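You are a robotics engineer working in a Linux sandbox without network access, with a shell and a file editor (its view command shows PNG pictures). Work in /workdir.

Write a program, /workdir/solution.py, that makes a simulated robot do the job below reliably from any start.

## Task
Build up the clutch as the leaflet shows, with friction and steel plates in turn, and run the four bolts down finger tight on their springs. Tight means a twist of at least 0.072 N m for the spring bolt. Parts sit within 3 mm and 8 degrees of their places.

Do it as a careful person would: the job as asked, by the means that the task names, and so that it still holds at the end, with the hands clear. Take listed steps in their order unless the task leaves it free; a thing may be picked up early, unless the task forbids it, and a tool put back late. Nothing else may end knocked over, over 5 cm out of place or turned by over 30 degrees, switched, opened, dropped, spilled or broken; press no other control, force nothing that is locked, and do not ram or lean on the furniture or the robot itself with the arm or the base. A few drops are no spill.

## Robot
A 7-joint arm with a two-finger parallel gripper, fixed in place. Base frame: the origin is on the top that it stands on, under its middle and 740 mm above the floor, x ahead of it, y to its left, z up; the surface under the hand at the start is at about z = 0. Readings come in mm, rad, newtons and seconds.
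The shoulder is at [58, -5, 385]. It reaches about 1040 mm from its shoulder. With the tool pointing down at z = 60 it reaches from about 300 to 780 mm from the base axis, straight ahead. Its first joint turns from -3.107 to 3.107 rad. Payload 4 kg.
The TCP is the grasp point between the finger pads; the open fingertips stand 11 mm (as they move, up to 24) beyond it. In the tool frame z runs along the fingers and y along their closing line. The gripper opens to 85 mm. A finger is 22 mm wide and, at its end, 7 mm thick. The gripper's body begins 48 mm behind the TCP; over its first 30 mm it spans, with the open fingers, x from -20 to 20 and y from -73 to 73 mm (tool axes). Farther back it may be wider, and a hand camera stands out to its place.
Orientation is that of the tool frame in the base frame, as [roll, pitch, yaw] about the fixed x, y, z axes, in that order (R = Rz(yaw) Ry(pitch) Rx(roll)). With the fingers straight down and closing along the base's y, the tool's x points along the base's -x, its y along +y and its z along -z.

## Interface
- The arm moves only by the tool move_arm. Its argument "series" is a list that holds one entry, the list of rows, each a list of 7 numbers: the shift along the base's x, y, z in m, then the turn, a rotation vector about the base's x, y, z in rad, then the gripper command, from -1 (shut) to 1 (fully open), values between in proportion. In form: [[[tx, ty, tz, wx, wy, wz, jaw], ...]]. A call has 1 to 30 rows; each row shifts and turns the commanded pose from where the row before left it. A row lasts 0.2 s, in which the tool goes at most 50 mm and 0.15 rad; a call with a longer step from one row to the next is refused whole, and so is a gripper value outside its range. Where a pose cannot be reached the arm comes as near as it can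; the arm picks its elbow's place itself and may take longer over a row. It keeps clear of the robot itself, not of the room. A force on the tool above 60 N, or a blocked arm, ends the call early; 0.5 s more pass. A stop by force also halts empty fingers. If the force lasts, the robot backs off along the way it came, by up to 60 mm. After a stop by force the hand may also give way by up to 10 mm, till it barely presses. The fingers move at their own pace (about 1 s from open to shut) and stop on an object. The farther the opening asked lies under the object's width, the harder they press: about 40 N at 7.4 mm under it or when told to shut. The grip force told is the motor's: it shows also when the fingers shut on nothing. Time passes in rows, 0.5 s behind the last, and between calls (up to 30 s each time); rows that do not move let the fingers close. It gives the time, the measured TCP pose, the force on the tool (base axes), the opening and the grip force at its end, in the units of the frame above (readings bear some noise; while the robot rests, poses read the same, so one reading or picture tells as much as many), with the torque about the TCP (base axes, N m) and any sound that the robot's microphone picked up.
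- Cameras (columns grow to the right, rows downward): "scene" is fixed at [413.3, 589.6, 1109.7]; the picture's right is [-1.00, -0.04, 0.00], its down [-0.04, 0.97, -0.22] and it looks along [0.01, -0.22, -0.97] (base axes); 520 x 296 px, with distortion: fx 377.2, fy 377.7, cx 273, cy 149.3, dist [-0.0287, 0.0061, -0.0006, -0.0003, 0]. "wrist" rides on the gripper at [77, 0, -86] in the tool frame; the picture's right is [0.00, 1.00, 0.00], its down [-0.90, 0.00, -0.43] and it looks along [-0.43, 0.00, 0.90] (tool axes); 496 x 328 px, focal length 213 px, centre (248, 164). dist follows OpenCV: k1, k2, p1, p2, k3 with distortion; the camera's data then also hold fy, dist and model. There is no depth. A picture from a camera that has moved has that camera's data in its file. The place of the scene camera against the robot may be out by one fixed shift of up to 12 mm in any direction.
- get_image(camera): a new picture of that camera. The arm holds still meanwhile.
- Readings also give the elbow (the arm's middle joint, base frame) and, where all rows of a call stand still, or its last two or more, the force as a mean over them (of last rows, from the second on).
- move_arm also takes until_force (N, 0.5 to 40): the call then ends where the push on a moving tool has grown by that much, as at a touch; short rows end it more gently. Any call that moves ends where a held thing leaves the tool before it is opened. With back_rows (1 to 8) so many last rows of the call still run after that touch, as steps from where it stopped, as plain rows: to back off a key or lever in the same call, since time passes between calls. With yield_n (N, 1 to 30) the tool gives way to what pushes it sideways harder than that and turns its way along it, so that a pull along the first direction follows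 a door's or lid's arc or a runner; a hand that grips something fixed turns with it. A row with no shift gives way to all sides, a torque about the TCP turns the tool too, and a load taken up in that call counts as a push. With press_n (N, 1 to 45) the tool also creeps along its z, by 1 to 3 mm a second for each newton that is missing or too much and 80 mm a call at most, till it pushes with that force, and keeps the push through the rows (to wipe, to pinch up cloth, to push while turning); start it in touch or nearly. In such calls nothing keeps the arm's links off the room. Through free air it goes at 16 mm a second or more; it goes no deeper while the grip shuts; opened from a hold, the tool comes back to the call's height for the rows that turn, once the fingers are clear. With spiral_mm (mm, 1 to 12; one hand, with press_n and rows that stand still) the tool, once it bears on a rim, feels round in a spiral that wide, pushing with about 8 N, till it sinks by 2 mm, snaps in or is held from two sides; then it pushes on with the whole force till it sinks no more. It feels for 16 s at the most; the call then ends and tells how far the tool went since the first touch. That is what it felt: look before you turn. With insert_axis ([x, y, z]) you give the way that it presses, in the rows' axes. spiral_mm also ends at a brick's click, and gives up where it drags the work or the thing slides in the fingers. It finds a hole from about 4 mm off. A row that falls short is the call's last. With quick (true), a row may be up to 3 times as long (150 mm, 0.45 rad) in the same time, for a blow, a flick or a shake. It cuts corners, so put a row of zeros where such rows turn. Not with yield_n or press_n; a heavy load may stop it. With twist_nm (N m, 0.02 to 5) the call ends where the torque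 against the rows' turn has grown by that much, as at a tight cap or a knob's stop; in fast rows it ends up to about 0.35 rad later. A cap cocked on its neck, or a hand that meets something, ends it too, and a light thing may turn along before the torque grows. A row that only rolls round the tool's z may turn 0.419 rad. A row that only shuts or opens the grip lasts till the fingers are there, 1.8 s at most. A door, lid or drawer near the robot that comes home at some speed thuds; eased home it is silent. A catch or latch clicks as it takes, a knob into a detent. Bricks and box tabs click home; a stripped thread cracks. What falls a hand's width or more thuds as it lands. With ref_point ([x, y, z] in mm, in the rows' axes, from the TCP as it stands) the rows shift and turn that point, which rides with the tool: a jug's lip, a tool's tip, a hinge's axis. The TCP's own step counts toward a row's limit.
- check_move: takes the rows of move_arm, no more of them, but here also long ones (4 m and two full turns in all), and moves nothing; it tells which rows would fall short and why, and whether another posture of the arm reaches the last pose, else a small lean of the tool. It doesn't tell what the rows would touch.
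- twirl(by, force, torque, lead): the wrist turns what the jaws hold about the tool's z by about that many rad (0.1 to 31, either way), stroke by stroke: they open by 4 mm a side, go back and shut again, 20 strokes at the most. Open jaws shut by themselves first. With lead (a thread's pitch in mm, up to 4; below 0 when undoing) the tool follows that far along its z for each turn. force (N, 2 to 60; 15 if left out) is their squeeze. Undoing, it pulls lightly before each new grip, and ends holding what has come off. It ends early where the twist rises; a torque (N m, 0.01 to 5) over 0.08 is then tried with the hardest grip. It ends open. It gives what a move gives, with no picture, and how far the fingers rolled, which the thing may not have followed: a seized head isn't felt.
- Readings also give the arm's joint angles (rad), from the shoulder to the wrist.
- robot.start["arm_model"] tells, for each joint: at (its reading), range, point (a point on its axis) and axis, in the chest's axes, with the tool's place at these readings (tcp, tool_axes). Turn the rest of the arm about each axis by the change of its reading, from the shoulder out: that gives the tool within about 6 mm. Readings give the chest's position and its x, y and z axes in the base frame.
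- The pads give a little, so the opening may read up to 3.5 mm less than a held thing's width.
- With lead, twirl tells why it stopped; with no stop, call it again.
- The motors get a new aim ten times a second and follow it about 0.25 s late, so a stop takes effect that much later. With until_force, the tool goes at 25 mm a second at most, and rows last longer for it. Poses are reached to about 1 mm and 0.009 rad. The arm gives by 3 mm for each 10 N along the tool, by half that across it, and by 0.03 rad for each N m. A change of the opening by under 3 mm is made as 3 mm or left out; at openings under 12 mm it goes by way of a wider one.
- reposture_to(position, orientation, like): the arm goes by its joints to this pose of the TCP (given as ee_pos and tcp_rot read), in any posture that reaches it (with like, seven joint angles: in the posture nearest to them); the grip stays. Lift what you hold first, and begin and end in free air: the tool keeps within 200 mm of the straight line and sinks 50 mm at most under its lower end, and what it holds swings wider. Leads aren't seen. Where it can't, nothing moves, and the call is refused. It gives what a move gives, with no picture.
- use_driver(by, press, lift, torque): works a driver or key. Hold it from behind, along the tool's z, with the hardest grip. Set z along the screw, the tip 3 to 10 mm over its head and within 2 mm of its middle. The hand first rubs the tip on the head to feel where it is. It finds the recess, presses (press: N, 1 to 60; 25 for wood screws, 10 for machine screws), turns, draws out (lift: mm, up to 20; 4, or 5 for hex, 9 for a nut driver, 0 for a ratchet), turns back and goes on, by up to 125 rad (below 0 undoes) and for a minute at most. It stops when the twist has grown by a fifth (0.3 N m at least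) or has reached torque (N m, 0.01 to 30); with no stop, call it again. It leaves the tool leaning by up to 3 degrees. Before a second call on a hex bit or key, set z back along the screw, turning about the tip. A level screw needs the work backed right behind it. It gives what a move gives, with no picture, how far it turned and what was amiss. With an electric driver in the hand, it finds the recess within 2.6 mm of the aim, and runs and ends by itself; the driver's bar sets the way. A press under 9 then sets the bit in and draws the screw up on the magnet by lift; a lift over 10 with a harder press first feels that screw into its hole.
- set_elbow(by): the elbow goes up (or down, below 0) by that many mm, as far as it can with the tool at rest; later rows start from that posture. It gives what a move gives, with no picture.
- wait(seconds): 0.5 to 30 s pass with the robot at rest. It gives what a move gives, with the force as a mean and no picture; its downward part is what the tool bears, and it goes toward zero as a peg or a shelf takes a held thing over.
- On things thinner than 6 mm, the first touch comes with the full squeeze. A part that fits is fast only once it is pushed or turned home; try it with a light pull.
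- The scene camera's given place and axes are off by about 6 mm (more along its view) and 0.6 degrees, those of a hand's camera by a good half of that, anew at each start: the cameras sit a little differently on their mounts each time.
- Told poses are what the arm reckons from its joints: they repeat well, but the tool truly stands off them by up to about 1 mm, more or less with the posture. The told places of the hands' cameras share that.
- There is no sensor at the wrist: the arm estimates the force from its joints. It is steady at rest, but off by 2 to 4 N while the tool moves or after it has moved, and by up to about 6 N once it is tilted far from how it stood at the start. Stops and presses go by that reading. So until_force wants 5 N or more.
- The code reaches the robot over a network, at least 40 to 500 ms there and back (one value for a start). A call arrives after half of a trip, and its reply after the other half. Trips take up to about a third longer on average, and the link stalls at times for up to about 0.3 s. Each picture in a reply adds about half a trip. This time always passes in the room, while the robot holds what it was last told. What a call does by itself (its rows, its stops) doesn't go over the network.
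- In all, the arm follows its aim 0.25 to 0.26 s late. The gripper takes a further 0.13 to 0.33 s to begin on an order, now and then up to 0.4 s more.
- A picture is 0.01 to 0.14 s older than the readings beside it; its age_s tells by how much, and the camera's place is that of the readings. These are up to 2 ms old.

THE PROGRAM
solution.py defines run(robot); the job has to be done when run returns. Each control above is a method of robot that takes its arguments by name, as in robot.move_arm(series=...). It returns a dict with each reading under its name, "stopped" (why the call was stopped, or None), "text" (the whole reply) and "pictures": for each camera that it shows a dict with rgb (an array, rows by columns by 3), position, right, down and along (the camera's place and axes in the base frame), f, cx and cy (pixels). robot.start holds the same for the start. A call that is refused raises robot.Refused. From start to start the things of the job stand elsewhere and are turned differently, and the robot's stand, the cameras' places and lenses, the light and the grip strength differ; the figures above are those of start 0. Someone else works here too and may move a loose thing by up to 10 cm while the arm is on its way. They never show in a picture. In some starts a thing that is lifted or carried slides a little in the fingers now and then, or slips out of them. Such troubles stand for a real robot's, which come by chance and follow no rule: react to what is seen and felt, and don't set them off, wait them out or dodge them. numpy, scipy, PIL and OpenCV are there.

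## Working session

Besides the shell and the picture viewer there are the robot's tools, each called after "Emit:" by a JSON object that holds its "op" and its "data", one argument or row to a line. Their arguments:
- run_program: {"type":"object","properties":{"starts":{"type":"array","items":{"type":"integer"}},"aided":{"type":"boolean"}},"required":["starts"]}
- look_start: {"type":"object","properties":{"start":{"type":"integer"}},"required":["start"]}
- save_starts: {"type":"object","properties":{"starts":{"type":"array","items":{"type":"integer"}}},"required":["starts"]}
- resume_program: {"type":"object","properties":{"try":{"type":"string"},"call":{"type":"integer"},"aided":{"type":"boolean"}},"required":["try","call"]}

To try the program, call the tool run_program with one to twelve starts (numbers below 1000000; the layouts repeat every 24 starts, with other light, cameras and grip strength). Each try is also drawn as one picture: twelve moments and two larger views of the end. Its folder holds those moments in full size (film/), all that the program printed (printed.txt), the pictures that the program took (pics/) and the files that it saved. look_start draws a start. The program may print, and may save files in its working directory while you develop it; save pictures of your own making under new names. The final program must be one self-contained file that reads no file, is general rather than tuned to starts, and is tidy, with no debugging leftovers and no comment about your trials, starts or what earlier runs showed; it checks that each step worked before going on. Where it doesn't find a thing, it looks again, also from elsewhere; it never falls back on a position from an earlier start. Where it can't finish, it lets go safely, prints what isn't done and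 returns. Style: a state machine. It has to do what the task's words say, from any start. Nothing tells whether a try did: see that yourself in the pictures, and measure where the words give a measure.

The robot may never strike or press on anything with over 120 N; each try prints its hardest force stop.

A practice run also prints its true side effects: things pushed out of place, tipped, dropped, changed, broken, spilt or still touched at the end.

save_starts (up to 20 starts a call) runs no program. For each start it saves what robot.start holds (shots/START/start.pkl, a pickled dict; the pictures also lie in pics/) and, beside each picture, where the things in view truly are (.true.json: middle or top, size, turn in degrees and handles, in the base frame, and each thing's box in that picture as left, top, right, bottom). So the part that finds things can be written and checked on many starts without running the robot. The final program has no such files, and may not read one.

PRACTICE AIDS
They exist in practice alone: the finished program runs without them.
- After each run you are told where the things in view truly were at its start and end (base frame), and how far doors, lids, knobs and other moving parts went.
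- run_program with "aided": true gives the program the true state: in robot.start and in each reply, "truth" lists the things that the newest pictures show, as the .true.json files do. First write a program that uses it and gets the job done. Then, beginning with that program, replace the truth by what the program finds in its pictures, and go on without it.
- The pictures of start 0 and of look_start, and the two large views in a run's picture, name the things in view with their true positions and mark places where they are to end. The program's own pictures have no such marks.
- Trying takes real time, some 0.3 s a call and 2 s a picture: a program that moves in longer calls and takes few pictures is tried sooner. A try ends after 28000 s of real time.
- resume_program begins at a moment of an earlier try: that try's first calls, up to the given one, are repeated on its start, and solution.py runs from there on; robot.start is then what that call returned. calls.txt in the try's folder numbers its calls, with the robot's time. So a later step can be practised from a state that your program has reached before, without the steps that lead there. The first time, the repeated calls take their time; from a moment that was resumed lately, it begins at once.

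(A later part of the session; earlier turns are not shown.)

View /workdir/v/a.png

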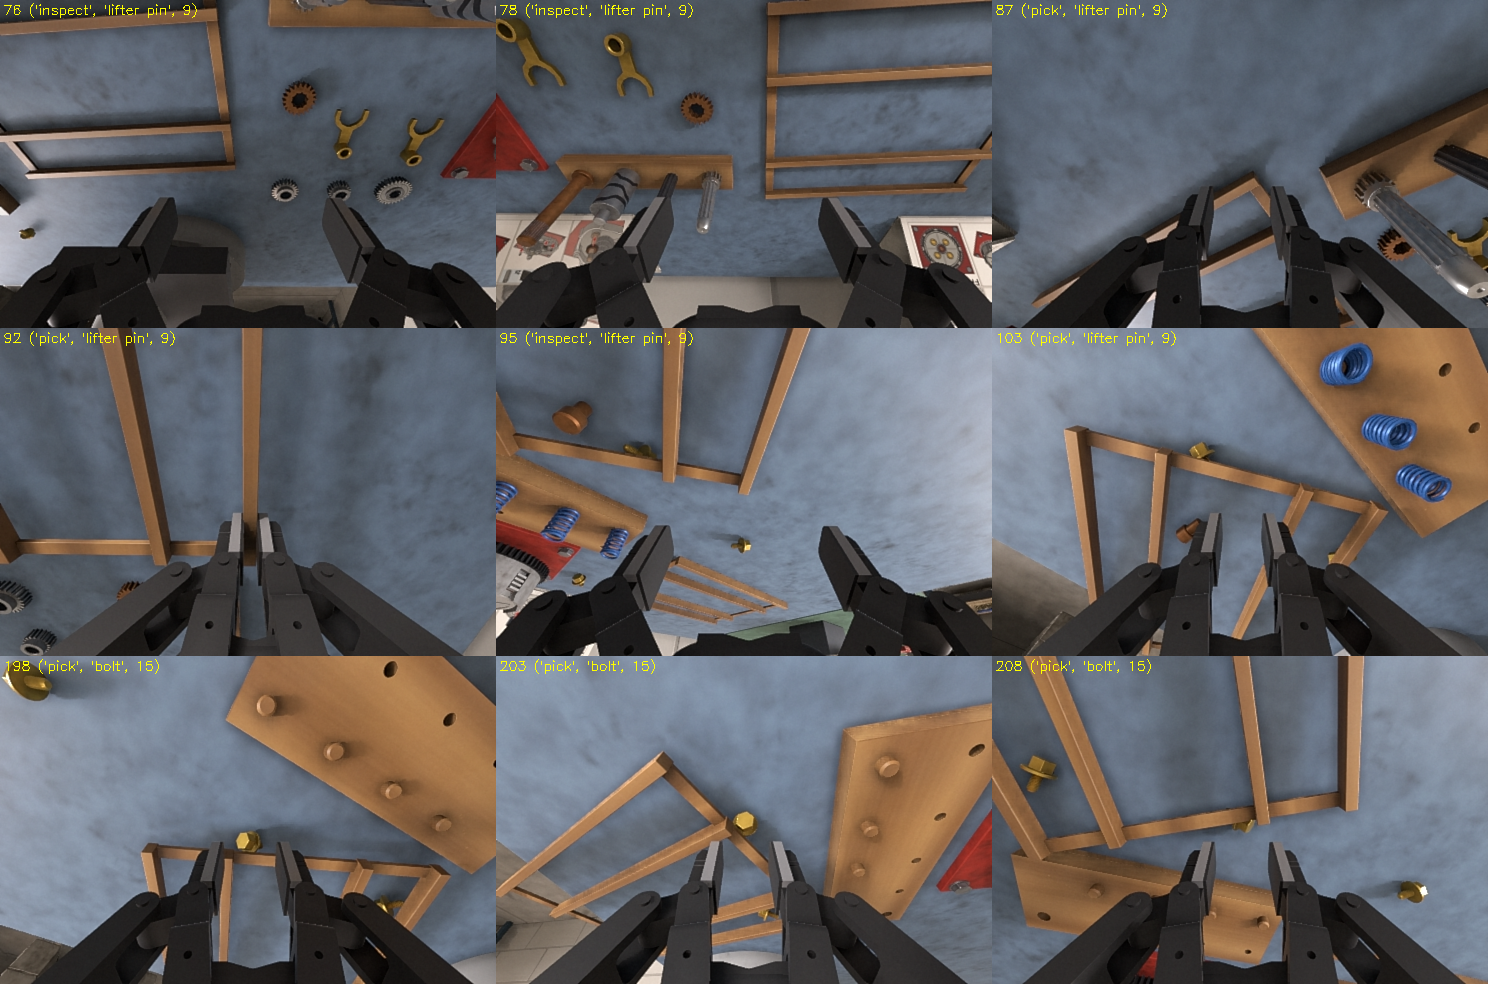

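```bash
cd /workdir && cat src/e_parts.py src/f_bench.py
```

```text
# ---------------------------------------------------------------------------------------------
# The loose parts: their shapes and colours, and how they are found in pictures
# ---------------------------------------------------------------------------------------------

def greyish(picture):
    return ramp(picture.warm, 0.12, 0.24) * ramp(picture.warm, 0.62, 0.48)


def brownish(picture):
    return ramp(picture.warm, 0.4, 0.6) * ramp(picture.red, 0.85, 0.7)


def bluish(picture):
    return ramp(picture.warm, -0.1, -0.32)


def with_glare(picture, share):
    """Adds to a colour's share the small washed-out spots that border on it."""
    count, spots, stats, _ = cv2.connectedComponentsWithStats(np.uint8(picture.smooth[..., 0] > 235))
    rim = cv2.dilate(share, np.ones((5, 5))) > 0.5
    own = (np.bincount(spots[rim], minlength=count) > 0.1 * stats[:, 4]) & (stats[:, 4] < 1200)
    return np.maximum(share, own[spots] & (spots > 0))


def brassy(picture):
    share = np.maximum(ramp(picture.yellow - 1.3 * picture.red, 0.06, 0.26),
                       ramp(picture.yellow, 0.6, 0.75) * ramp(picture.red, 0.5, 0.42))
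    share *= ramp(picture.yellow, 0.15, 0.35)
    shine = ramp(picture.bright, 0.5, 0.8) * ramp(picture.yellow, 0.2, 0.3)
    return with_glare(picture, np.maximum(share, shine * (cv2.dilate(share, np.ones((3, 3))) > 0.5)))


def coppery(picture):
    return with_glare(picture, ramp(picture.yellow - 0.2 * picture.red, 0.14, 0.34) * ramp(picture.red, 0.2, 0.42)
                      * ramp(picture.yellow - 1.3 * picture.red, 0.25, 0.1))


def grey_or_red(picture):
    return np.maximum(greyish(picture), ramp(picture.red - picture.yellow, 0.03, 0.12))


def off_mat(picture):
    return np.maximum(ramp(np.abs(picture.warm), 0.12, 0.26), ramp(picture.red, 0.1, 0.2))


@dataclass(eq=False)
class Kind:
    """A kind of part. All are turned about their own z; drums are (radius, low, high[, bore])."""
    name: str
    count: int
    drums: list
    colour: callable
    rests: tuple = (0,)                      # the tilts, in degrees, at which it lies still
    circles: Outline = None                  # edges that are the same at any turn about z
    marks: Outline = None                    # edges that show the turn
    repeats: int = 1                         # how often they repeat round z

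    @property
    def radius(self):
        return max(drum[0] for drum in self.drums)

    @property
    def middle(self):
        return UP * (self.drums[0][1] + self.drums[-1][2]) / 2

    @property
    def outline(self):
        return self.circles if self.marks is None else self.circles + self.marks

    def pieces(self, sunk=False):
        """Convex pieces for its patch of colour, which is a little smaller than the part.

        The foot of a part that is sunk in a hole is left out.
        """
        ends = self.drums[0][1] + 1.0, self.drums[-1][2] - 0.5
        return [Tube(NO_SHIFT, radius - 0.6, *np.clip((low, high), *ends)).pieces()[0]
                for radius, low, high in (self.drums[1:] if sunk else self.drums)]

    def points(self):
        return np.vstack([piece for solid in self.solids(NO_SHIFT) for piece in solid.pieces()])

    def resting(self, place, R, floor):
        """Its pose with its origin over a place when it rests on a level floor."""
        return Pose(vec(*place[:2], floor - (self.points() @ R[2]).min()), R)

    def solids(self, pose):
        return [Tube(pose, *drum) for drum in self.drums]

    def own_hiders(self, pose):
        return [Tube(pose, 16, 7, 17)] if self is PRESSURE else []


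def tab(inner, outer, half, z):
    return (stroke((inner, -half, z), (outer, -half, z), 3) + stroke((outer, half, z), (inner, half, z), 3)
            + stroke((outer, -half, z), (outer, half, z), 4))


FRICTION = Kind("friction plate", 4, [(55.8, 0, 3, 45), (61.7, 0, 3, 55)], brownish,
                circles=arc(45.9, 3, 64), repeats=8,
                marks=(tab(56.5, 62.2, 6.1, 2.3) + arc(55.85, 3, 6, 0.14, PI / 4 - 0.14)).repeated(8))
STEEL = Kind("steel plate", 3, [(55.5, 0, 2, 42)], greyish,
             circles=arc(55.5, 2, 72, wall=2), repeats=12,
             marks=(arc(44.6, 2, 3, -0.09, 0.09, -2) + arc(42, 2, 3, 0.15, PI / 6 - 0.15, -2)
                    + stroke((42.4, 5, 2), (43.8, 5, 2), 1)
                    + stroke((42.4, -5, 2), (43.8, -5, 2), 1)).repeated(12))
PRESSURE = Kind("pressure plate", 1, [(55, 0, 6.3), (16.6, 6.3, 18.3)], greyish,
                circles=arc(55, 6.3, 72, wall=6.3) + arc(16.6, 18.3, 24) + arc(13.3, 18.3, 24),
                marks=arc(6.1, 5.5, 16, centre=POSTS[0][:2]).repeated(4), repeats=4)
BEARING = Kind("release bearing", 1, [(13, 0, 8)], grey_or_red,
               circles=arc(13, 8, 32, wall=8) + arc(10.64, 8, 32) + arc(7.23, 8, 24) + arc(4.9, 8, 16))
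PIN = Kind("lifter pin", 1, [(4.2, 0, 14.5), (7.5, 14.5, 23)], coppery, rests=(0, 77, 90, 180))
SPRING = Kind("spring", 4, [(8.5, 0, 27)], bluish, rests=(0, 90))
BOLT = Kind("bolt", 4, [(2.8, -13, 0), (9.5, 0, 1.2), (6.6, 1.2, 10)], brassy, rests=(0, 61, 110, 180))
RINGS = (FRICTION, STEEL)
PLATES = RINGS + (PRESSURE,)
KINDS = PLATES + (BEARING, SPRING, BOLT, PIN)


@dataclass(eq=False)
class Part:
    kind: Kind
    pose: Pose
    measured: bool = False                   # False while only its middle is roughly known
    guessed: bool = False                    # True from a search until a close look has found it
    fitted: bool = False
    tight: bool = False
    failures: int = 0
    shunned: list = field(default_factory=list)      # turns of the tool whose grips have failed

    @property
    def middle(self):
        return self.pose(self.kind.middle)

    def sits_at(self, pose):
        """Whether a pose found for it is the one that it should have. A bolt's height is free."""
        return (pose is not None and flat_distance(pose(self.kind.middle), self.middle) < 3
                and pose.tilt < (0.06 if self.kind in PLATES else 0.14)
                and (self.kind is BOLT or -3 < pose.p[2] - self.pose.p[2] < 2.4))

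    def solids(self):
        if self.measured or self.kind in PLATES:
            return self.kind.solids(self.pose)
        return [Tube(Pose(self.middle), 13, -13, 13)]


def spot_plates(kind, pictures, centre, half):
    """Scores and middles of what looks like plates of a kind."""
    def template(x, y):
        r = np.hypot(x, y)
        if kind is PRESSURE:
            return [(r < 52, 1.0), ((r > 60) & (r < 72), -1.0)]
        return [((r > 46) & (r < 54), 1.0), ((r > 25) & (r < 39), -0.7), ((r > 62) & (r < 72), -0.5)]

    found = []
    for height in (3, 14):
        grid = Grid(centre, half, 2.5, height + kind.middle[2])
        found += grid.matches(grid.mosaic(pictures, kind.colour)[0], template, 75, [0], 8, 30)
    return [(score, pose.p) for score, pose in found]


def spot_seal(pictures, centre, half, floor):
    """Scores and middles of what looks like the bearing's red seal between its grey races."""
    def template(x, y):
        r = np.hypot(x, y)
        return [((r > 7.6) & (r < 10.3), 3.0), ((r > 4.5) & (r < 6.8), -1.5), ((r > 11) & (r < 13.5), -1.5)]

    grid = Grid(centre, half, 1.0, floor + 8)
    redness, _ = grid.mosaic(pictures, lambda picture: np.clip(picture.red, 0, 0.8))
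    return [(score, pose.p - 4 * UP) for score, pose in grid.matches(redness, template, 14, [0], 2, 20)]


def spot_small(kind, pictures, hiders, heights):
    """Scores and middles of lone patches of a kind's colour that the pictures agree on."""
    shares = [cv2.GaussianBlur(kind.colour(picture) * picture.free, (0, 0), 1.0) for picture in pictures]
    circle = heading(np.arange(12) * PI / 6)[:, :2]

    def scores(picture, share, places):
        size = picture.focal[0] * (kind.radius + 1) / np.maximum(picture.camera.local(places)[:, 2], 50)
        inner, outer = (sample(share, picture.project(places)[:, None] + k * size[:, None, None] * circle)
                        for k in (0.55, 2.1))
        return inner.mean(1) - 0.5 * (outer.mean(1) + outer.max(1))

    places = []
    for picture, share in zip(pictures, shares):
        rays = picture.rays(np.argwhere(share > 0.3)[:, ::-1])
        rays = rays[rays[:, 2] < -0.35]
        on_table = picture.camera.p + rays * ((15 - picture.camera.p[2]) / rays[:, 2:])
        score = scores(picture, share, on_table)
        for k in strongest(score, on_table, 20, 30, least=0.12):
            places += [picture.camera.p + rays[k] * (z - picture.camera.p[2]) / rays[k, 2] for z in heights]
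    if not places:
        return []
    places, total, weight = np.array(places), 0.0, 0.15
    for picture, share in zip(pictures, shares):
        trust = picture.sees(places, hiders) * np.minimum(
            1, (350 / np.linalg.norm(places - picture.camera.p, axis=1)) ** 3)
        total, weight = total + trust * scores(picture, share, places), weight + trust
    return list(zip(total / weight - 0.001 * places[:, 2], places))


def strongest(scores, places, apart, count, least):
    """The indices of the best scores whose places lie apart."""
    scores, found = np.array(scores, float), []
    while len(found) < count and len(scores) and scores.max() > least:
        found.append(int(scores.argmax()))
        scores[flat_distance(places, places[found[-1]]) < apart] = -9
    return found


def sweep_plate(kind, pictures, place, solids, count):
    """Rough poses, the likeliest first, of a plate that may lie aslant or high up near a place."""
    cell, rim, layers = 3.0, 20, 44
    ticks = cell * np.arange(-58, 59)
    cells = np.stack(np.meshgrid(place[0] + ticks, place[1] + ticks, cell * np.arange(layers), indexing="ij"), -1)
    views = [(picture.project(cells).astype(np.float32), *picture.edge_planes()) for picture in pictures]
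    weight = np.float32(30 * (clearance(solids, cells[..., None, :], table=False) > 1.5))
    colour = sum(sample(kind.colour(picture) * picture.free, uv) for picture, (uv, *_) in zip(pictures, views))

    @functools.cache
    def edges_along(way):
        matches = [(plain * ramp(np.abs(normal @ unit(np.float32(way))), 0.35, 0.15), uv) for uv, plain, normal in views]
        return np.uint8(weight * sum(sample(cv2.blur(cv2.dilate(match, np.ones((3, 3))), (3, 3)), uv) for match, uv in matches))

    top = kind.drums[0][2]
    edges = arc(55.6, 0, 40) + (arc(kind.drums[0][3] + 1, 0, 32) if kind in RINGS else arc(15, 12, 12))
    face, colour, found = arc(50, 0, 24).points, np.uint8(weight * colour), []
    for lean in (vec(x + y % 2 / 2, 0.87 * y, 0) * 0.15 for x in range(-9, 9) for y in range(-9, 10)):
        R, low = rot(lean), int(np.ceil(56 * np.sin(np.linalg.norm(lean)) / cell))
        if np.linalg.norm(lean) > 1.15:
            continue
        ways = np.round(3 * edges.tangents @ R.T * np.sign(edges.tangents @ R[0] + 1e-9)[:, None])
        score = np.zeros(np.subtract(cells.shape[:3], (2 * rim, 2 * rim, 2 * max(low, 4))), np.uint16)
        corners = np.round(np.vstack([edges.points, face]) @ R.T / cell + (rim, rim, low)).astype(int)
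        for volume, corner in zip([*map(edges_along, map(tuple, ways))] + [colour] * len(face), corners):
            score += volume[tuple(map(slice, corner, corner + score.shape))]
        for _ in range(3):
            k = np.array(np.unravel_index(score.argmax(), score.shape))
            found.append((int(score.max()), Pose(cells[tuple(k + (rim, rim, low))] - top * R[:, 2], R)))
            score[tuple(map(slice, np.maximum(k - 4, 0), k + 5))] = 0
    poses = []
    for _, pose in sorted(found, key=lambda item: -item[0]):
        if all(np.linalg.norm(pose.offset_from(other) * [1, 1, 1, 50, 50, 0]) > 13 for other in poses):
            poses.append(pose)
    return poses[:count]


def trim_flat(kind, pictures, pose, hiders, loose=1):
    """Moves a flat part onto its edges from a rough pose; returns the pose and the share that fits."""
    lean = 0.12 * loose * (kind is not BEARING)
    pose, _ = fit_outline(pictures, kind.circles, pose, freedoms((6, 6, 6 * loose, lean, lean, 0)),
                          (7, 5, 4, 3, 2) if lean else (2,), lambda _: hiders)
    if kind.marks is not None:
        poses = [pose.turned(turn) for turn in np.arange(-PI / kind.repeats, PI / kind.repeats, 0.015)]
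        pose = poses[scan_outline(pictures, kind.marks, poses, lambda _: hiders).argmax()]
    free = freedoms((4, 4, 4 * loose, lean, lean, 0.06 * (kind is not BEARING)))
    return fit_outline(pictures, kind.outline, pose, free, (2.5, 2, 1.5, 1.5), lambda at: hiders + kind.own_hiders(at))


def fit_edges(kind, pictures, middle, hiders, floors=()):
    """The pose of a flat part near a place and the share of its edges that fit.

    Lying level on one of the floors, given by their heights, counts as the likelier pose.
    """
    height, fits = middle[2] - kind.middle[2], []
    starts = [(height + rise, 1) for rise in (0, -5, 5)] + [(z, 0) for z in floors if abs(z - height) < 10]
    for z, loose in starts:
        pose = slide_outline(pictures, kind.circles, level(*middle[:2], z), 9, 1.5, lambda _: hiders)
        pose, share = trim_flat(kind, pictures, pose, hiders, loose)
        fits.append((share - 0.1 * loose, pose, share))
    return max(fits, key=lambda fit: fit[0])[1:]


def fit_small(kind, pictures, middle, hiders, alike, floors):
    """The pose of a small part near a place and how well its silhouette fits.

    It is set down on one of the floors, given by their heights, if it is near enough to one.
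    Where two ways of lying fit about as well, two pictures are not taken to be enough.
    """
    patches = [Patch(picture, middle, 19, kind.colour, hiders, alike) for picture in pictures]
    fits = []
    for tilt in np.radians(kind.rests):
        lying, sunk = 0.1 < tilt < 3, kind is BOLT and tilt == 0
        pieces = kind.pieces(sunk)
        centre = UP * (3 if sunk else 1) if kind is BOLT else kind.middle
        turns = [rot_z(yaw) @ rot_y(tilt) for yaw in np.arange(0, 2 * PI if lying else 0.1, PI / 9)]
        poses = sorted((Pose(middle - R @ centre, R) for R in turns),
                       key=lambda pose: -sum(patch.overlap(pieces, pose) for patch in patches))
        for pose in poses[:1] + [other for other in poses if other.axis @ poses[0].axis < 0.4][:1]:
            pose, quality = fit_silhouette(patches, pieces, pose, freedoms((6, 6, 6, 0, 0, 0.6 * lying)))
            lowest = pose.p[2] if sunk else pose(kind.points())[:, 2].min()
            gap = min((floor - lowest for floor in floors if floor > 15 or not sunk), key=abs, default=99)
            if abs(gap) < 3:
                pose, quality = fit_silhouette(patches, pieces, pose.shifted(gap * UP),
                                               freedoms((4, 4, 0, 0, 0, 0.3 * lying)))
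            fits.append((pose, quality - 0.08 * (abs(gap) >= 3)))
    pose, quality = max(fits, key=lambda fit: fit[1])
    doubtful = any(other.axis @ pose.axis < 0.85 and score > quality - 0.05 for other, score in fits)
< truncated lines 298-304 >
...r, hiders, alike) for picture in pictures]
        return fit_silhouette(patches, kind.pieces(sunk), pose, free)
    return fit_outline(pictures, kind.outline, pose, free, (5, 4, 3, 2, 1.5),
                       lambda at: hiders + kind.own_hiders(at))


def face_colour(kind, pictures, pose, hiders):
    """How much of the visible outer face of a plate at a pose is of the plate's colour."""
    face = pose(np.vstack([radius * heading(np.arange(60) * PI / 30) for radius in (48, 52)])
                + kind.drums[0][2] * UP)
    shares = np.concatenate([picture.at(kind.colour(picture), face)[picture.sees(face, hiders)]
                             for picture in pictures])
    return float(shares.sum() / max(len(shares), 10))


# ---------------------------------------------------------------------------------------------
# What is known of the bench
# ---------------------------------------------------------------------------------------------

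STATION_HALF = 490.0                         # from the basket to the next work place, either way


def basket_solids(pose):
    corners = [Tube(pose @ level(66 * x, 60 * y), 6.5, 0, 12.5) for x in (-1, 1) for y in (-1, 1)]
    return ([Box(pose, (*BASE_HALF, BASE_TOP + 1)), Tube(pose, 69, 0, 19), Tube(pose, 61.5, 0, FLANGE_TOP),
             Tube(pose, 61.5, 0, RIM_TOP, 58.9), Tube(pose, 44, 0, HUB_TOP)] + corners
            + [Tube(pose @ level(*post[:2]), 5.5, 0, POST_TOP) for post in POSTS])


class Bench:
    """The fixed things and the parts. In the basket's frame the leaflet stands toward -y."""

    def __init__(self, headroom):
        self.basket = self.leaflet = self.block = None
        self.parts = []
        self.headroom = headroom             # the hand stays above this until the bench is known
        self.overview = []                   # pictures that show the whole station
        self.rests = []                      # places on the rails where rings have lain
        self.empty = []                      # (kind, place) where a close look found no such part

    def loose(self, *kinds):
        return [part for part in self.parts if part.kind in (kinds or KINDS) and not part.fitted]

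    def fitted(self, *kinds):
        return [part for part in self.parts if part.kind in (kinds or KINDS) and part.fitted]

    def missing(self, kind):
        return kind.count - sum(part.kind is kind for part in self.parts)

    def block_solid(self):
        return Box(self.block, (*BLOCK_HALF, BLOCK_TOP))

    def move_block(self, pose):
        """Takes note of a new place of the block, and of what stands on it."""
        for part in self.loose():
            if not part.measured and self.block_solid().distance(part.middle - 20 * UP) < 0 < part.middle[2] - 15:
                part.pose = pose @ self.block.inverse @ part.pose
        self.block = pose

    def fixtures(self):
        found = basket_solids(self.basket)
        found.append(leaflet_solid(self.basket @ level(0, -150), 90) if self.leaflet is None
                     else leaflet_solid(self.leaflet))
        if self.block is not None:
            found.append(self.block_solid())
            found += [Tube(self.block @ level(x, -23), 6, 0, 27) for x in (-92, -46, 0, 46)]
        return found

    def surroundings(self):
        """Room that is kept clear: behind the leaflet, and over the neighbouring work places."""
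        zones = [Box(self.basket @ level(0, -845), (3000, 500, 3000))]
        for side in (-1, 1):
            zones += [Box(self.basket @ level(side * (start + 500), front - 500), (500, 500, height))
                      for start, front, height in ((STATION_HALF, 500, 25), (STATION_HALF, -30, 105),
                                                   (STATION_HALF + 120, -130, 290))]
        return zones

    def things(self, but=None):
        return self.fixtures() + [solid for part in self.parts if part is not but for solid in part.solids()]

    def obstacles(self, but=None):
        """All that the arm must not touch."""
        return STAND + self.surroundings() + self.things(but)

    def airspace(self, but=None):
        """The obstacles for free travel, with a layer over the bench for what is not known."""
        layer = Tube(level(*SHOULDER[:2]), 3000, 0, self.headroom, 200 if self.headroom > 150 else -1e3)
        return [layer] + (STAND if self.basket is None else self.obstacles(but))

    def hiders(self, place, but=None):
        """The solids near a place that may hide it, shrunk a little so as not to hide too much."""
        return [Shrunk(solid, 0.7) for solid in self.things(but) if solid.distance(place) < 130]

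    def clutch_hiders(self, but):
        """What stands up from the basket and may hide its edges or a part in it."""
        return basket_hiders(self.basket) + [Shrunk(solid, 0.7) for part in self.fitted()
                                             if part is not but and part.kind not in RINGS
                                             for solid in part.solids()]

    def alike(self, part):
        """The solids whose colour may be taken for that of a part."""
        kinds = (FRICTION, BOLT) if part.kind is PIN else (part.kind,)
        others = [other for other in self.parts if other.kind in kinds and other is not part and other.measured
                  and not (other.fitted and other.kind in RINGS)]
        return [self.block_solid()] * (part.kind is PIN) + [solid for other in others for solid in other.solids()]

    def is_another(self, part, place):
        """Whether a place found for a part is that of another of its sort."""
        sort = RINGS if part.kind in RINGS else (part.kind,)
        return any(other is not part and other.kind in sort and (other.measured or part.kind in RINGS)
                   and np.linalg.norm(other.middle - place) < 9 for other in self.parts)

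    def candidates(self, kind, pictures):
        """Parts that the pictures suggest and that are not yet known, the likeliest first."""
        hiders = [Tube(self.basket, 61, 0, 40), Tube(self.basket, 61, 0, RIM_TOP, 59),
                  leaflet_solid(self.leaflet)]
        if kind in PLATES:
            found = spot_plates(kind, pictures, self.basket.p, STATION_HALF + 130)
        else:
            found = spot_small(kind, pictures, hiders, (4, 10, 18, 24, 33, 50, 70))
        if kind is BEARING:
            found.append((0.9, self.block((92, -23, 24))))
            for half, floor in ((260, 0), (85, BASE_TOP + 1), (55, PLATE_TOP)):
                found += spot_seal(pictures, self.basket.p, half, floor)
        apart = 40 if kind in PLATES else 14
        rivals = [part.middle for part in self.parts if part.kind is kind
                  or part.kind not in PLATES and kind not in PLATES]
        if kind in RINGS:
            rivals += [self.basket.p] + [part.middle for part in self.loose(*RINGS)]
        rivals += [place for other, place in self.empty if other is kind]
        found = [(score - 0.3 * (abs(self.basket.local(place)[0]) > STATION_HALF), place)
                 for score, place in found
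                 if clearance(STAND + hiders, place[None], table=False) > 0
                 and abs(self.basket.local(place)[0]) < STATION_HALF + 100
                 and all(flat_distance(place, other) > apart for other in rivals)]
        ranked = []
        most = 9 if kind is BEARING else kind.count + 3
        for k in strongest([f[0] for f in found], np.array([f[1] for f in found]), apart, most, 0.2):
            score, place = found[k]
            part = Part(kind, Pose(place - kind.middle))
            if kind.circles is not None:
                near = sorted((picture for picture in pictures if picture.sees(place, hiders)),
                              key=lambda picture: np.linalg.norm(picture.camera.p - place))[:3]
                pose, share = fit_edges(kind, near, place, hiders) if near else (None, 0.0)
                if share < 0.45:
                    continue
                score *= share ** 2
                part.pose = pose if kind in PLATES else part.pose
            ranked.append((score, part))
        return [part for _, part in sorted(ranked, key=lambda item: -item[0])]

    def take_stock(self, pictures, kinds=KINDS):
        """Adds the likeliest candidates for the parts that are missing, and returns them."""
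        known = len(self.parts)
        for kind in kinds:
            if pictures and self.missing(kind):
                self.parts += self.candidates(kind, pictures)[:self.missing(kind)]
        return self.parts[known:]

    def floors(self, kind, place):
        """The heights of the level tops at a place on which a part may lie."""
        tops = [(Box(self.basket, (*BASE_HALF, 1)), BASE_TOP + 1), (self.block_solid(), BLOCK_TOP)]
        tops += [(Tube(self.basket, 50, 0, 1), PLATE_TOP)] * len(self.fitted(PRESSURE))
        return [0] + [RAIL_TOP] * (kind in PLATES) + [
            top for solid, top in tops if solid.distance(place * [1, 1, 0]) < 8]

    def has_room(self, pose):
        """Whether a plate could be at a pose without cutting through the fixed things."""
        edges = [radius * heading(np.arange(72) * PI / 36) + UP for radius in (46, 55)]
        return clearance(self.fixtures(), pose(np.vstack(edges))) > -4

    def measure(self, part, pictures):
        """Fits a part to close pictures of its place; tells whether it is there."""
        kind, place = part.kind, part.middle
        hiders = self.hiders(place, part)
        if kind in PLATES:
            found = [(score, at) for score, at in spot_plates(kind, pictures, place, 120) if score > 0.2]
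        else:
            found = spot_small(kind, pictures, hiders, np.arange(2, max(45, place[2] + 25), 3))
        found = [(score - flat_distance(at, place) / 150, at) for score, at in found
                 if flat_distance(at, place) < 25 and (kind in PLATES or not self.is_another(part, at))]
        spot = max(found, key=lambda item: item[0])[1] if found else place
        if kind.circles is None:
            pose, quality = fit_small(kind, pictures, spot, hiders, self.alike(part), self.floors(kind, spot))
        else:
            pose, quality = fit_edges(kind, pictures, spot, hiders, self.floors(kind, spot))
            if quality < 0.6 and found:
                pose, quality = max((pose, quality), fit_edges(kind, pictures, place, hiders, self.floors(kind, place)),
                                    key=lambda fit: fit[1])
            if kind in PLATES and flat_distance(pose.p, self.basket.p) < 70:
                quality = min(quality - 0.08, face_colour(kind, pictures, pose, self.clutch_hiders(part)))
                quality *= self.has_room(pose)
        note("measure", kind.name, len(pictures), quality, self.basket.local(pose(kind.middle)), np.degrees(pose.tilt))
        if quality > 0.52:
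            part.pose, part.measured = pose, True
            if kind in RINGS and pose.p[2] == RAIL_TOP and all(flat_distance(pose.p, p) > 60 for p in self.rests):
                self.rests.append(pose.p)
        return quality > 0.52

    def fit_aslant(self, part, pictures, rough):
        """A score and the pose for a plate that may lean on something or hang on the basket."""
        kind, hiders = part.kind, [Shrunk(solid, 1.5) for solid in self.fixtures()]
        pose, share = trim_flat(kind, pictures, rough, hiders)
        colour = face_colour(kind, pictures, pose, hiders)
        note("aslant", share, colour, self.basket.local(pose.p), np.degrees(pose.tilt), self.has_room(pose))
        possible = colour > 0.6 and self.has_room(pose) and not self.is_another(part, pose(kind.middle))
        return share * colour * possible, pose

    def guess_aslant(self, part, pictures):
        """The few likeliest poses of such a plate near its place."""
        roughs = sweep_plate(part.kind, pictures, part.middle, basket_solids(self.basket), 14)
        scores, poses = zip(*(self.fit_aslant(part, pictures, rough) for rough in roughs))
        return [poses[k] for k in strongest(scores, np.array([pose.p for pose in poses]), 12, 3, 0.27)]

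    def find_on_seat(self, part, pictures):
        """The pose of a part on or above the seat that it was put on, or None if it is not there."""
        kind = part.kind
        hiders = self.clutch_hiders(part)
        fits = [refit(kind, pictures, part.pose.shifted(rise * UP), freedoms((2, 2, 3, 0.05, 0.05, 0.03)),
                      hiders, self.alike(part), kind in (PIN, BOLT)) for rise in (0, 4, 9, 15, 24)]
        if kind is FRICTION:
            fits.append(fit_edges(kind, pictures, self.basket.p + (RIM_TOP + 1) * UP, hiders))
        if kind is BEARING:
            fits.append(fit_edges(kind, pictures, part.middle + 4 * UP, hiders))
        pose, quality = max(fits, key=lambda fit: fit[1])
        note("seat", kind.name, quality, face_colour(kind, pictures, pose, hiders) if kind in PLATES else 0, pose.offset_from(part.pose))
        if kind in PLATES and face_colour(kind, pictures, pose, hiders) < 0.55:
            return None
        return pose if quality > (0.4 if kind in RINGS else 0.55 if kind is PRESSURE else 0.48) else None

    def clutter(self, pictures, place):
        """The low things near a place, such as rails, that are not among the known solids."""
        grid = Grid(place, 110, 1.5, 10)
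        known = [solid for solid in self.things() if solid.distance(place) < 220]
        free = marked = np.zeros(grid.points.shape[:2], bool)
        for picture in pictures:
            seen = picture.at(picture.free * ~picture.cover(known, 2), grid.points) > 0.99
            other = picture.at(off_mat(picture), grid.points) > 0.5
            free, marked = free | seen & ~other, marked | seen & other
        marked = ndimage.binary_opening(marked & ~free, np.ones((2, 2)))
        return Clutter(grid.points[0, 0], grid.cell, marked, RAIL_TOP + 0.5)

    def free_spots(self, radius, near, but=None):
        """Places on the bare mat with room all round and in easy reach, the best first."""
        grid = Grid(self.basket.p, STATION_HALF, 5.0, 0)
        other, seen = grid.mosaic(self.overview, off_mat)
        room = grid.cell * ndimage.distance_transform_edt(np.pad(seen & (other < 0.5), 1))[1:-1, 1:-1]
        places, room = grid.points[::2, ::2].reshape(-1, 3), room[::2, ::2].ravel()
        for part in self.loose():
            if part is not but:
                room = np.minimum(room, flat_distance(places, part.middle) - part.kind.radius - 5)
        tall = clearance(STAND + [leaflet_solid(self.leaflet), Tube(self.basket, 62, 0, 90)],
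                         places[:, None] + 60 * UP, table=False)
        cost = (np.maximum(0, np.abs(flat_distance(places, SHOULDER) - 460) - 60) / 100
                + flat_distance(places, near) / 400 + np.maximum(0, 170 - tall) / 60
                + np.maximum(0, radius + 30 - room) / 40)
        return places[strongest(np.where(room > radius, -cost, -9), places, 70, 4, -8)]
```

```bash
cd /workdir && cat src/g_eyes.py; cat src/d_shapes.py
```

```text
# ---------------------------------------------------------------------------------------------
# Looking
# ---------------------------------------------------------------------------------------------

class Eyes:
    """Aims the hand camera, and fills the bench with what it sees."""

    def __init__(self, arm, bench):
        self.arm, self.bench = arm, bench
        self.mount = NO_SHIFT                # where the hand camera is, from where it is told to be
        self.mat = None
        self.offsets = []                    # the camera's told places on the tool

    def snap(self):
        """A picture. The tool's pose comes from the camera's, as the last reading may be older."""
        data = self.arm.robot.get_image(camera="wrist")["pictures"]["wrist"]
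        camera = told_camera(data)
        self.offsets.append((self.arm.pose.inverse @ camera).offset_from(CAMERA_ON_TOOL))
        tool = camera @ CAMERA_ON_TOOL.nudged(np.median(self.offsets, 0)).inverse
        return Picture(data, self.mount, tool, self.arm.opening, self.mat)

    @staticmethod
    def aim(target, distance, yaw, slant):
        """The tool's pose for a view toward yaw, slant off the vertical, clear of the fingers."""
        R = rot_z(yaw) @ rot_y(0.33 - slant) @ tool_down(0)
        sight = heading(yaw) * np.sin(slant) - UP * np.cos(slant)
        return Pose(target - distance * sight - R @ CAMERA_ON_TOOL.p, R)

    def look(self, target, distance, slant=0.2, yaw=None, hiders=(), unlike=()):
        """Takes a picture of a place, from as near to the wished view as the arm can get.

        The view is not blocked by the hiders, and differs from those of the pictures in unlike.
        """
        arm, solids, views = self.arm, self.arm.solids(), []
        for way, lean, span in itertools.product(np.arange(16) * PI / 8 + (yaw or 0.0),
                                                 np.arange(-0.35, 1.0, 0.15), (1.0, 1.2, 1.5)):
            pose = self.aim(target, span * distance, way, lean)
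            sight = unit(pose(CAMERA_ON_TOOL.p) - target)
            cost = 1.5 * abs(abs(lean) - slant) + 0.3 * (lean < 0) + 2.5 * (span - 1)
            cost += 0 if yaw is None else abs(wrap(way - yaw))
            cost += 0.15 * angle_between(pose.R, arm.pose.R)
            cost += sum(3 * max(0, 1.3 * slant - np.arccos(min(1, sight @ unit(other.camera.p - target))))
                        for other in unlike)
            views.append((cost, pose))
        way = np.linspace(0, 1, 40)[4:, None]
        ranked = []
        for cost, pose in sorted(views, key=lambda view: view[0]):
            if len(ranked) >= 4 and cost > min(item[0] for item in ranked):
                break
            if (arm.hand_gaps(pose.p[None], pose.R[None], solids)[0] < 8 or 0 > clearance(
                    list(hiders) + STAND, target + way * (pose(CAMERA_ON_TOOL.p) - target), 6, False)):
                continue
            best = arm.choose(pose, solids, arm.joints)
            if best:
                ranked.append((cost + 0.5 * best[0], pose))
        for _, pose in sorted(ranked, key=lambda item: item[0])[:4]:
            try:
                arm.travel(pose)
            except NoWay:
                continue
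            return self.snap()
        raise NoWay("no view of a place")

    def look_round(self, views):
        """Pictures for those of the views, given as arguments of look, that can be had."""
        pictures = []
        for view in views:
            try:
                pictures.append(self.look(*view))
            except NoWay:
                continue
        return pictures

    def find_basket(self):
        """Finds the basket and returns a picture of it from above."""
        scene = Picture(self.arm.robot.get_image(camera="scene")["pictures"]["scene"])
        places = [pose.p for pose in sorted(spot_baskets(scene), key=lambda pose: pose.p[0] < 150)]
        places += [SHOULDER * [1, 1, 0] + 470 * heading(turn) for turn in (0, 0.6, -0.6, 1.2, -1.2)]
        for place in places:
            for picture in self.look_round([(place, 440, 0.1)]):
                basket = locate_basket(picture, place)
                if basket is None:
                    continue
                self.mat = mat_colour(picture, basket)
                picture.set_mat(self.mat)
                scene.set_mat(mat_colour(scene, basket))
                self.bench.basket = face_leaflet([picture, scene], basket)
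                if self.bench.basket is not None:
                    return picture
        raise Trouble("the clutch basket was not found")

    def learn_station(self):
        """Finds the fixed things, and the error of the hand camera's mount by views of the basket."""
        bench = self.bench
        pictures = [self.find_basket()]
        bench.headroom = 110
        outward = bearing_of(bench.basket.p - SHOULDER)
        for height, distance, views in ((50, 300, ((0.45, 1), (0.45, -1), (0.45, 0))),
                                        (70, 190, ((0.5, 1), (0.5, -1), (0.5, 0), (0.1, 0)))):
            pictures += self.look_round((bench.basket.p + height * UP, distance, slant,
                                         outward + side * PI / 2, bench.fixtures()[-1:])
                                        for slant, side in views)
            bench.basket, share, self.mount = calibrate(pictures, bench.basket, self.mount)
            bench.leaflet = locate_leaflet(pictures, bench.basket)
            bench.headroom = 90
        if share < 0.5:
            raise Trouble("the basket could not be measured")
        bench.overview = pictures + self.survey()
        bench.leaflet = locate_leaflet(bench.overview, bench.basket)
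        if bench.leaflet is None:
            raise Trouble("the leaflet was not found")
        bench.block = locate_block(bench.overview, bench.basket.p, STATION_HALF, bench.fixtures())
        if bench.block is None:
            raise Trouble("the spring block was not found")
        bench.take_stock(bench.overview)
        bench.headroom = 24

    def survey(self, radius=300, turn=0.0):
        """Pictures of the whole station."""
        hiders = [leaflet_solid(self.bench.leaflet or self.bench.basket @ level(0, -158))]
        places = [self.bench.basket(radius * heading(turn + k * PI / 4)) for k in range(5)]
        if flat_distance(places[0], self.arm.pose.p) > flat_distance(places[-1], self.arm.pose.p):
            places.reverse()
        return self.look_round((place, 400, 0.2, None, hiders) for place in places)

    def look_about(self, place):
        """Pictures from three sides of the bench round a place."""
        pictures, leaflet = [], [leaflet_solid(self.bench.leaflet)]
        for _ in range(3):
            pictures += self.look_round([(place, 270, 0.4, None, leaflet, pictures)])
        return pictures

    def follow_block(self):
        """Finds the block again, as it is light and may have been pushed."""
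        bench = self.bench
        hiders = basket_solids(bench.basket) + [leaflet_solid(bench.leaflet)]
        pictures = self.look_round([(bench.block.p + BLOCK_TOP * UP, 280, 0.2, None, hiders)])
        pose, share = fit_outline(pictures, BLOCK_OUTLINE, bench.block, freedoms((3, 3, 0, 0, 0, 0.03)),
                                  (4, 3, 2, 1.5), lambda _: hiders)
        note("block", share, pose.offset_from(bench.block))
        if share < 0.5:
            pictures += self.survey()
            pose = locate_block(pictures, bench.basket.p, STATION_HALF, hiders) if pictures else None
            note("block anew", pose and pose.offset_from(bench.block))
        if pose is not None:
            bench.move_block(pose)

    def inspect(self, part, yaw=None):
        """Measures a part in close pictures and returns them, or None if it is not there."""
        bench, pictures = self.bench, []
        distance, slant = (215, 0.35) if part.kind in PLATES else (165, 0.62)
        for count in (0, 2, 3, 2):
            hiders = bench.hiders(part.middle, part)
            blocking = [solid for solid in hiders if solid.distance(part.middle + 30 * UP) < 60]
            target = part.middle + 4 * UP
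            while clearance(blocking, target[None] + 15 * UP, table=False) < 0:
                target = target + 10 * UP
            view = target, distance, slant, None if pictures else yaw
            pictures += (self.look_round([(*view, blocking, pictures)])
                         or [self.look(*view, [leaflet_solid(bench.leaflet)], pictures)])
            if count and bench.measure(part, pictures[-count:]):
                return pictures
        for guess in bench.guess_aslant(part, pictures) if part.kind in PLATES else ():
            pictures = []
            for side in (-0.6, 0.6):
                pictures += self.look_round([(guess.p, 190, 0.25 + guess.tilt / 3, bearing_of(-guess.axis) + side,
                                              [leaflet_solid(bench.leaflet)], pictures)])
            score, pose = bench.fit_aslant(part, pictures, guess) if pictures else (0, None)
            if score > 0.38:
                part.pose, part.measured = pose, True
                return pictures
        return None

    def verify(self, part):
        """The pose of a part on or above its seat, or None. In doubt it takes a second look."""
        pictures, leaflet = [], [leaflet_solid(self.bench.leaflet)]
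        for _ in range(2):
            for _ in range(2):
                pictures.append(self.look(part.middle, 170, 0.5, None, leaflet, pictures))
            pose = self.bench.find_on_seat(part, pictures[-2:])
            if part.sits_at(pose):
                break
        return pose

    def drift(self, picture, name, held):
        """How far the basket or the block seems shifted as the arm stands now."""
        bench = self.bench
        if name not in ("basket", "block"):
            return NO_SHIFT
        pose, outline = (bench.basket, BASKET_OUTLINE) if name == "basket" else (bench.block, BLOCK_OUTLINE)
        hiders = bench.clutch_hiders(held) + held.kind.solids(held.pose)
        for span in (0, 24 if name == "block" else 6):
            start = slide_outline([picture], outline, pose, span, 1.5, lambda _: hiders)
            found, share = fit_outline([picture], outline, start, freedoms((2, 2, 2, 0, 0, 0.01 + span / 400)),
                                       (3, 2, 1.5, 1.5), lambda _: hiders)
            note("drift", share, found.offset_from(pose))
            if share > 0.45:
                if span and name == "block":
                    bench.move_block(level(*found.p[:2], 0, found.yaw))
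                return found @ pose.inverse
        return NO_SHIFT


# ---------------------------------------------------------------------------------------------
# The fixed things: basket, leaflet, spring block and plate rests
# ---------------------------------------------------------------------------------------------

BASE_HALF, BASE_TOP = (78.0, 72.0), 7.0
FLANGE_TOP, HUB_TOP, RIM_TOP, POST_TOP = 41.8, 57.7, 67.0, 85.9
PLATE_PAIR, PLATE_SEAT, PLATE_TOP, BEARING_SEAT, PIN_SEAT = 4.55, 58.2, 63.7, 72.4, 67.3
SPRING_SEAT, SPRING_TOP, THREAD_START, BOLT_SEAT = 63.4, 90.3, 96.5, 90.0
POSTS = [vec(x * 19.85, y * 19.85, POST_TOP) for x, y in ((1, 1), (-1, -1), (-1, 1), (1, -1))]
POST_HOLES = arc(3.06, POST_TOP, 16, centre=POSTS[0][:2]).repeated(4)
BASE_OUTLINE = rectangle(*BASE_HALF, BASE_TOP, 24, wall=BASE_TOP)
RIM_OUTLINE = (arc(58.9, RIM_TOP, 5, 0.2, PI / 4 - 0.2)
               + arc(61.5, RIM_TOP, 5, 0.2, PI / 4 - 0.2)).repeated(8)
BASKET_OUTLINE = (POST_HOLES + BASE_OUTLINE + RIM_OUTLINE + arc(37.9, HUB_TOP, 40)
                  + arc(6.7, 52.3, 16))


def basket_hiders(pose):
    return [Tube(pose, 74, 9, 20), Tube(pose, 61, 0, RIM_TOP - 1, 59),
            Tube(pose, 41, 0, HUB_TOP - 1, 38.5)] + [
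        Tube(pose @ level(*post[:2]), 5.5, 0, POST_TOP - 1) for post in POSTS]


def basket_template(x, y):
    inside = (np.abs(x) < BASE_HALF[0]) & (np.abs(y) < BASE_HALF[1])
    around = (np.abs(x) < BASE_HALF[0] + 15) & (np.abs(y) < BASE_HALF[1] + 15)
    r = np.hypot(x, y)
    return [(inside & (r > 77), 1.0), (around & ~inside, -1.5), (r < 50, -1.0)]


def redness(picture):
    return ramp(picture.red, 0.7, 0.95)


def spot_baskets(picture):
    """Rough poses of what may be the basket on its red base, the likeliest first."""
    grid = Grid((100, 0), 800, 4.0, BASE_TOP)
    red, _ = grid.mosaic([picture], redness)
    found = grid.matches(red, basket_template, 130, np.radians(np.arange(0, 180, 6)), 6, 120)
    ranked = []
    for score, pose in found:
        around = pose(125 * heading(np.linspace(0, 2 * PI, 60)))
        on_mat = (picture.at(picture.warm, around) < -0.05).mean()
        if score > 0.08 and 250 < flat_distance(pose.p, SHOULDER) < 700:
            ranked.append((score * (0.2 + on_mat), level(*pose.p[:2], 0, pose.yaw)))
    return [pose for _, pose in sorted(ranked, key=lambda item: -item[0])]


def locate_basket(picture, near):
    """The basket's pose in a picture from above, or None."""
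    grid = Grid(near, 220, 2.0, BASE_TOP)
    red, _ = grid.mosaic([picture], redness)
    score, rough = grid.matches(red, basket_template, 130, np.radians(np.arange(0, 180, 3)), 1, 1)[0]
    fits = [fit_outline([picture], BASE_OUTLINE, level(*rough.p[:2], 0, rough.yaw + turn),
                        freedoms((10, 10, 8, 0, 0, 0.1)), (4, 3, 2, 1.5), basket_hiders)
            for turn in (0, PI / 2)]
    pose, share = max(fits, key=lambda fit: fit[1])
    if score < 0.15 or share < 0.45:
        return None
    pose, share = fit_outline([picture], BASKET_OUTLINE, pose, freedoms((5, 5, 8, 0.02, 0.02, 0.03)),
                              (2, 1.5), basket_hiders)
    return level(*pose.p[:2], 0, pose.yaw) if share > 0.52 else None


def calibrate(pictures, basket, mount):
    """The basket's pose, the share of its edges that fit, and the error of the camera's mount."""
    marks = BASKET_OUTLINE.points[::8]
    sightings = []
    for picture in pictures:
        picture.camera = picture.told @ mount
        pose = slide_outline([picture], BASKET_OUTLINE, basket, 24, 1.5, basket_hiders)
        pose, share = fit_outline([picture], BASKET_OUTLINE, pose, freedoms((9, 9, 9, 0.02, 0.02, 0.03)),
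                                  (3, 2, 2, 1.5), basket_hiders)
        if share > 0.5:
            sightings.append((picture, picture.camera.local(pose(marks))))
    if len(sightings) < 3:
        return basket, 0.0, mount

    def unpack(x):
        return level(x[0], x[1], 0, x[2]), Pose(x[3:6], rot(x[6:]))

    def misses(x):
        pose, error = unpack(x)
        return np.concatenate([x[3:6] / 5, x[6:] / 0.01] + [
            ((picture.told @ error).local(pose(marks)) - seen).ravel() * 0.2
            for picture, seen in sightings])

    first = np.r_[basket.p[:2], basket.yaw, mount.p, rotvec_of(mount.R)]
    basket, mount = unpack(optimize.least_squares(misses, first, loss="soft_l1", x_scale="jac").x)
    for picture in pictures:
        picture.camera = picture.told @ mount
    return fit_outline(pictures, BASKET_OUTLINE, basket, freedoms((9, 9, 0, 0, 0, 0.05)), (2, 1.5, 1.5),
                       basket_hiders, mount)


def mat_colour(picture, basket):
    """The colour of the bench mat: the middle of the bluer half of what lies round the basket."""
    points = Grid(basket.p, 260, 6.0, 0).points.reshape(-1, 3)
    colours = picture.at(picture.smooth, points[picture.sees(points)])
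    blue = np.log((colours[:, 2] + 6) / (colours[:, 0] + 6))
    return np.median(colours[blue > np.median(blue)], axis=0)


LEAFLET_HALF, LEAFLET_LONG, LEAFLET_LEAN = 210.0, 305.0, np.radians(30)
LEAFLET_SLOPE = Pose(np.zeros(3), rot(vec(PI / 2 + LEAFLET_LEAN, 0, 0)))


def leaflet_solid(pose, margin=0.0):
    """The leaflet whose foot is along the pose's x and which leans back toward its -y."""
    return Box(pose @ LEAFLET_SLOPE @ level(0, LEAFLET_LONG / 2, 60 - margin),
               (LEAFLET_HALF + margin, LEAFLET_LONG / 2 + margin / 4, 60))


def face_leaflet(pictures, basket):
    """The basket's pose turned so that the leaflet is on its -y side, or None if unclear."""
    x, y = np.meshgrid(np.linspace(-130, 130, 30), np.linspace(15, 130, 15))
    sheet = (level(0, -158) @ LEAFLET_SLOPE)(np.stack([x, y, 0 * x], -1).reshape(-1, 3))
    scores = []
    for quarter in range(4):
        points = basket.turned(quarter * PI / 2)(sheet)
        shares = []
        for picture in pictures:
            seen = points[picture.sees(points)]
            paper = ((picture.at(picture.bright, seen) > 0.35) & (picture.at(picture.warm, seen) > 0.25)
                     & (picture.at(picture.warm, seen) < 0.85))
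            shares.append(paper.sum() / max(len(seen), 150))
        scores.append(np.mean(shares))
    best = int(np.argmax(scores))
    return basket.turned(best * PI / 2) if scores[best] > 0.15 else None


def locate_leaflet(pictures, basket):
    """The pose of the middle of the leaflet's foot, or None."""
    sheet = rectangle(LEAFLET_HALF, LEAFLET_LONG / 2, 0, 30).moved(
        LEAFLET_SLOPE @ level(0, LEAFLET_LONG / 2))
    poses = [basket @ level(x, y, 2) for x in np.arange(-150, 151, 3) for y in range(-180, -139, 3)]
    poses.sort(key=lambda pose: flat_distance(pose.p, basket((0, -158, 0))))
    pose, share = fit_outline(pictures, sheet, poses[scan_outline(pictures, sheet, poses).argmax()],
                              freedoms((9, 9, 3, 0.03, 0.01, 0.08)), (5, 4, 3, 2, 1.5))
    return pose if share > 0.55 else None


BLOCK_HALF, BLOCK_TOP, RAIL_TOP = (108.0, 40.0), 20.0, 12.0
WIDE_HOLE = vec(92, 23, BLOCK_TOP)
BLOCK_HOLES = sum((arc(3.5, BLOCK_TOP, 10, centre=(x, 23)) for x in (-92, -46, 0, 46)),
                  arc(5, BLOCK_TOP, 14, centre=WIDE_HOLE[:2]))
BLOCK_OUTLINE = rectangle(*BLOCK_HALF, BLOCK_TOP, 20) + BLOCK_HOLES


def locate_block(pictures, near, half, hiders):
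    """The pose of the wooden block that holds the springs, or None."""
    def template(x, y):
        beyond = np.maximum(np.abs(x) - BLOCK_HALF[0], np.abs(y) - BLOCK_HALF[1])
        return [(beyond < 0, 1.0), ((beyond > 4) & (beyond < 20), -1.0)]

    grid = Grid(near, half, 3.0, BLOCK_TOP)
    wood, _ = grid.mosaic(pictures, brownish)
    score, rough = grid.matches(wood, template, 145, np.radians(np.arange(0, 180, 3)), 1, 1)[0]
    fits = []
    for pose in (level(*rough.p[:2], 0, rough.yaw + turn) for turn in (0, PI)):
        pose = slide_outline(pictures, BLOCK_OUTLINE, pose, 8, 2, lambda _: hiders)
        fits.append(fit_outline(pictures, BLOCK_OUTLINE, pose, freedoms((6, 6, 0, 0, 0, 0.06)), (4, 3, 2, 1.5),
                                lambda _: hiders))
    pose, share = max(fits, key=lambda fit: scan_outline(pictures, BLOCK_HOLES, [fit[0]])[0])
    return pose if score > 0.4 and share > 0.4 else None
```

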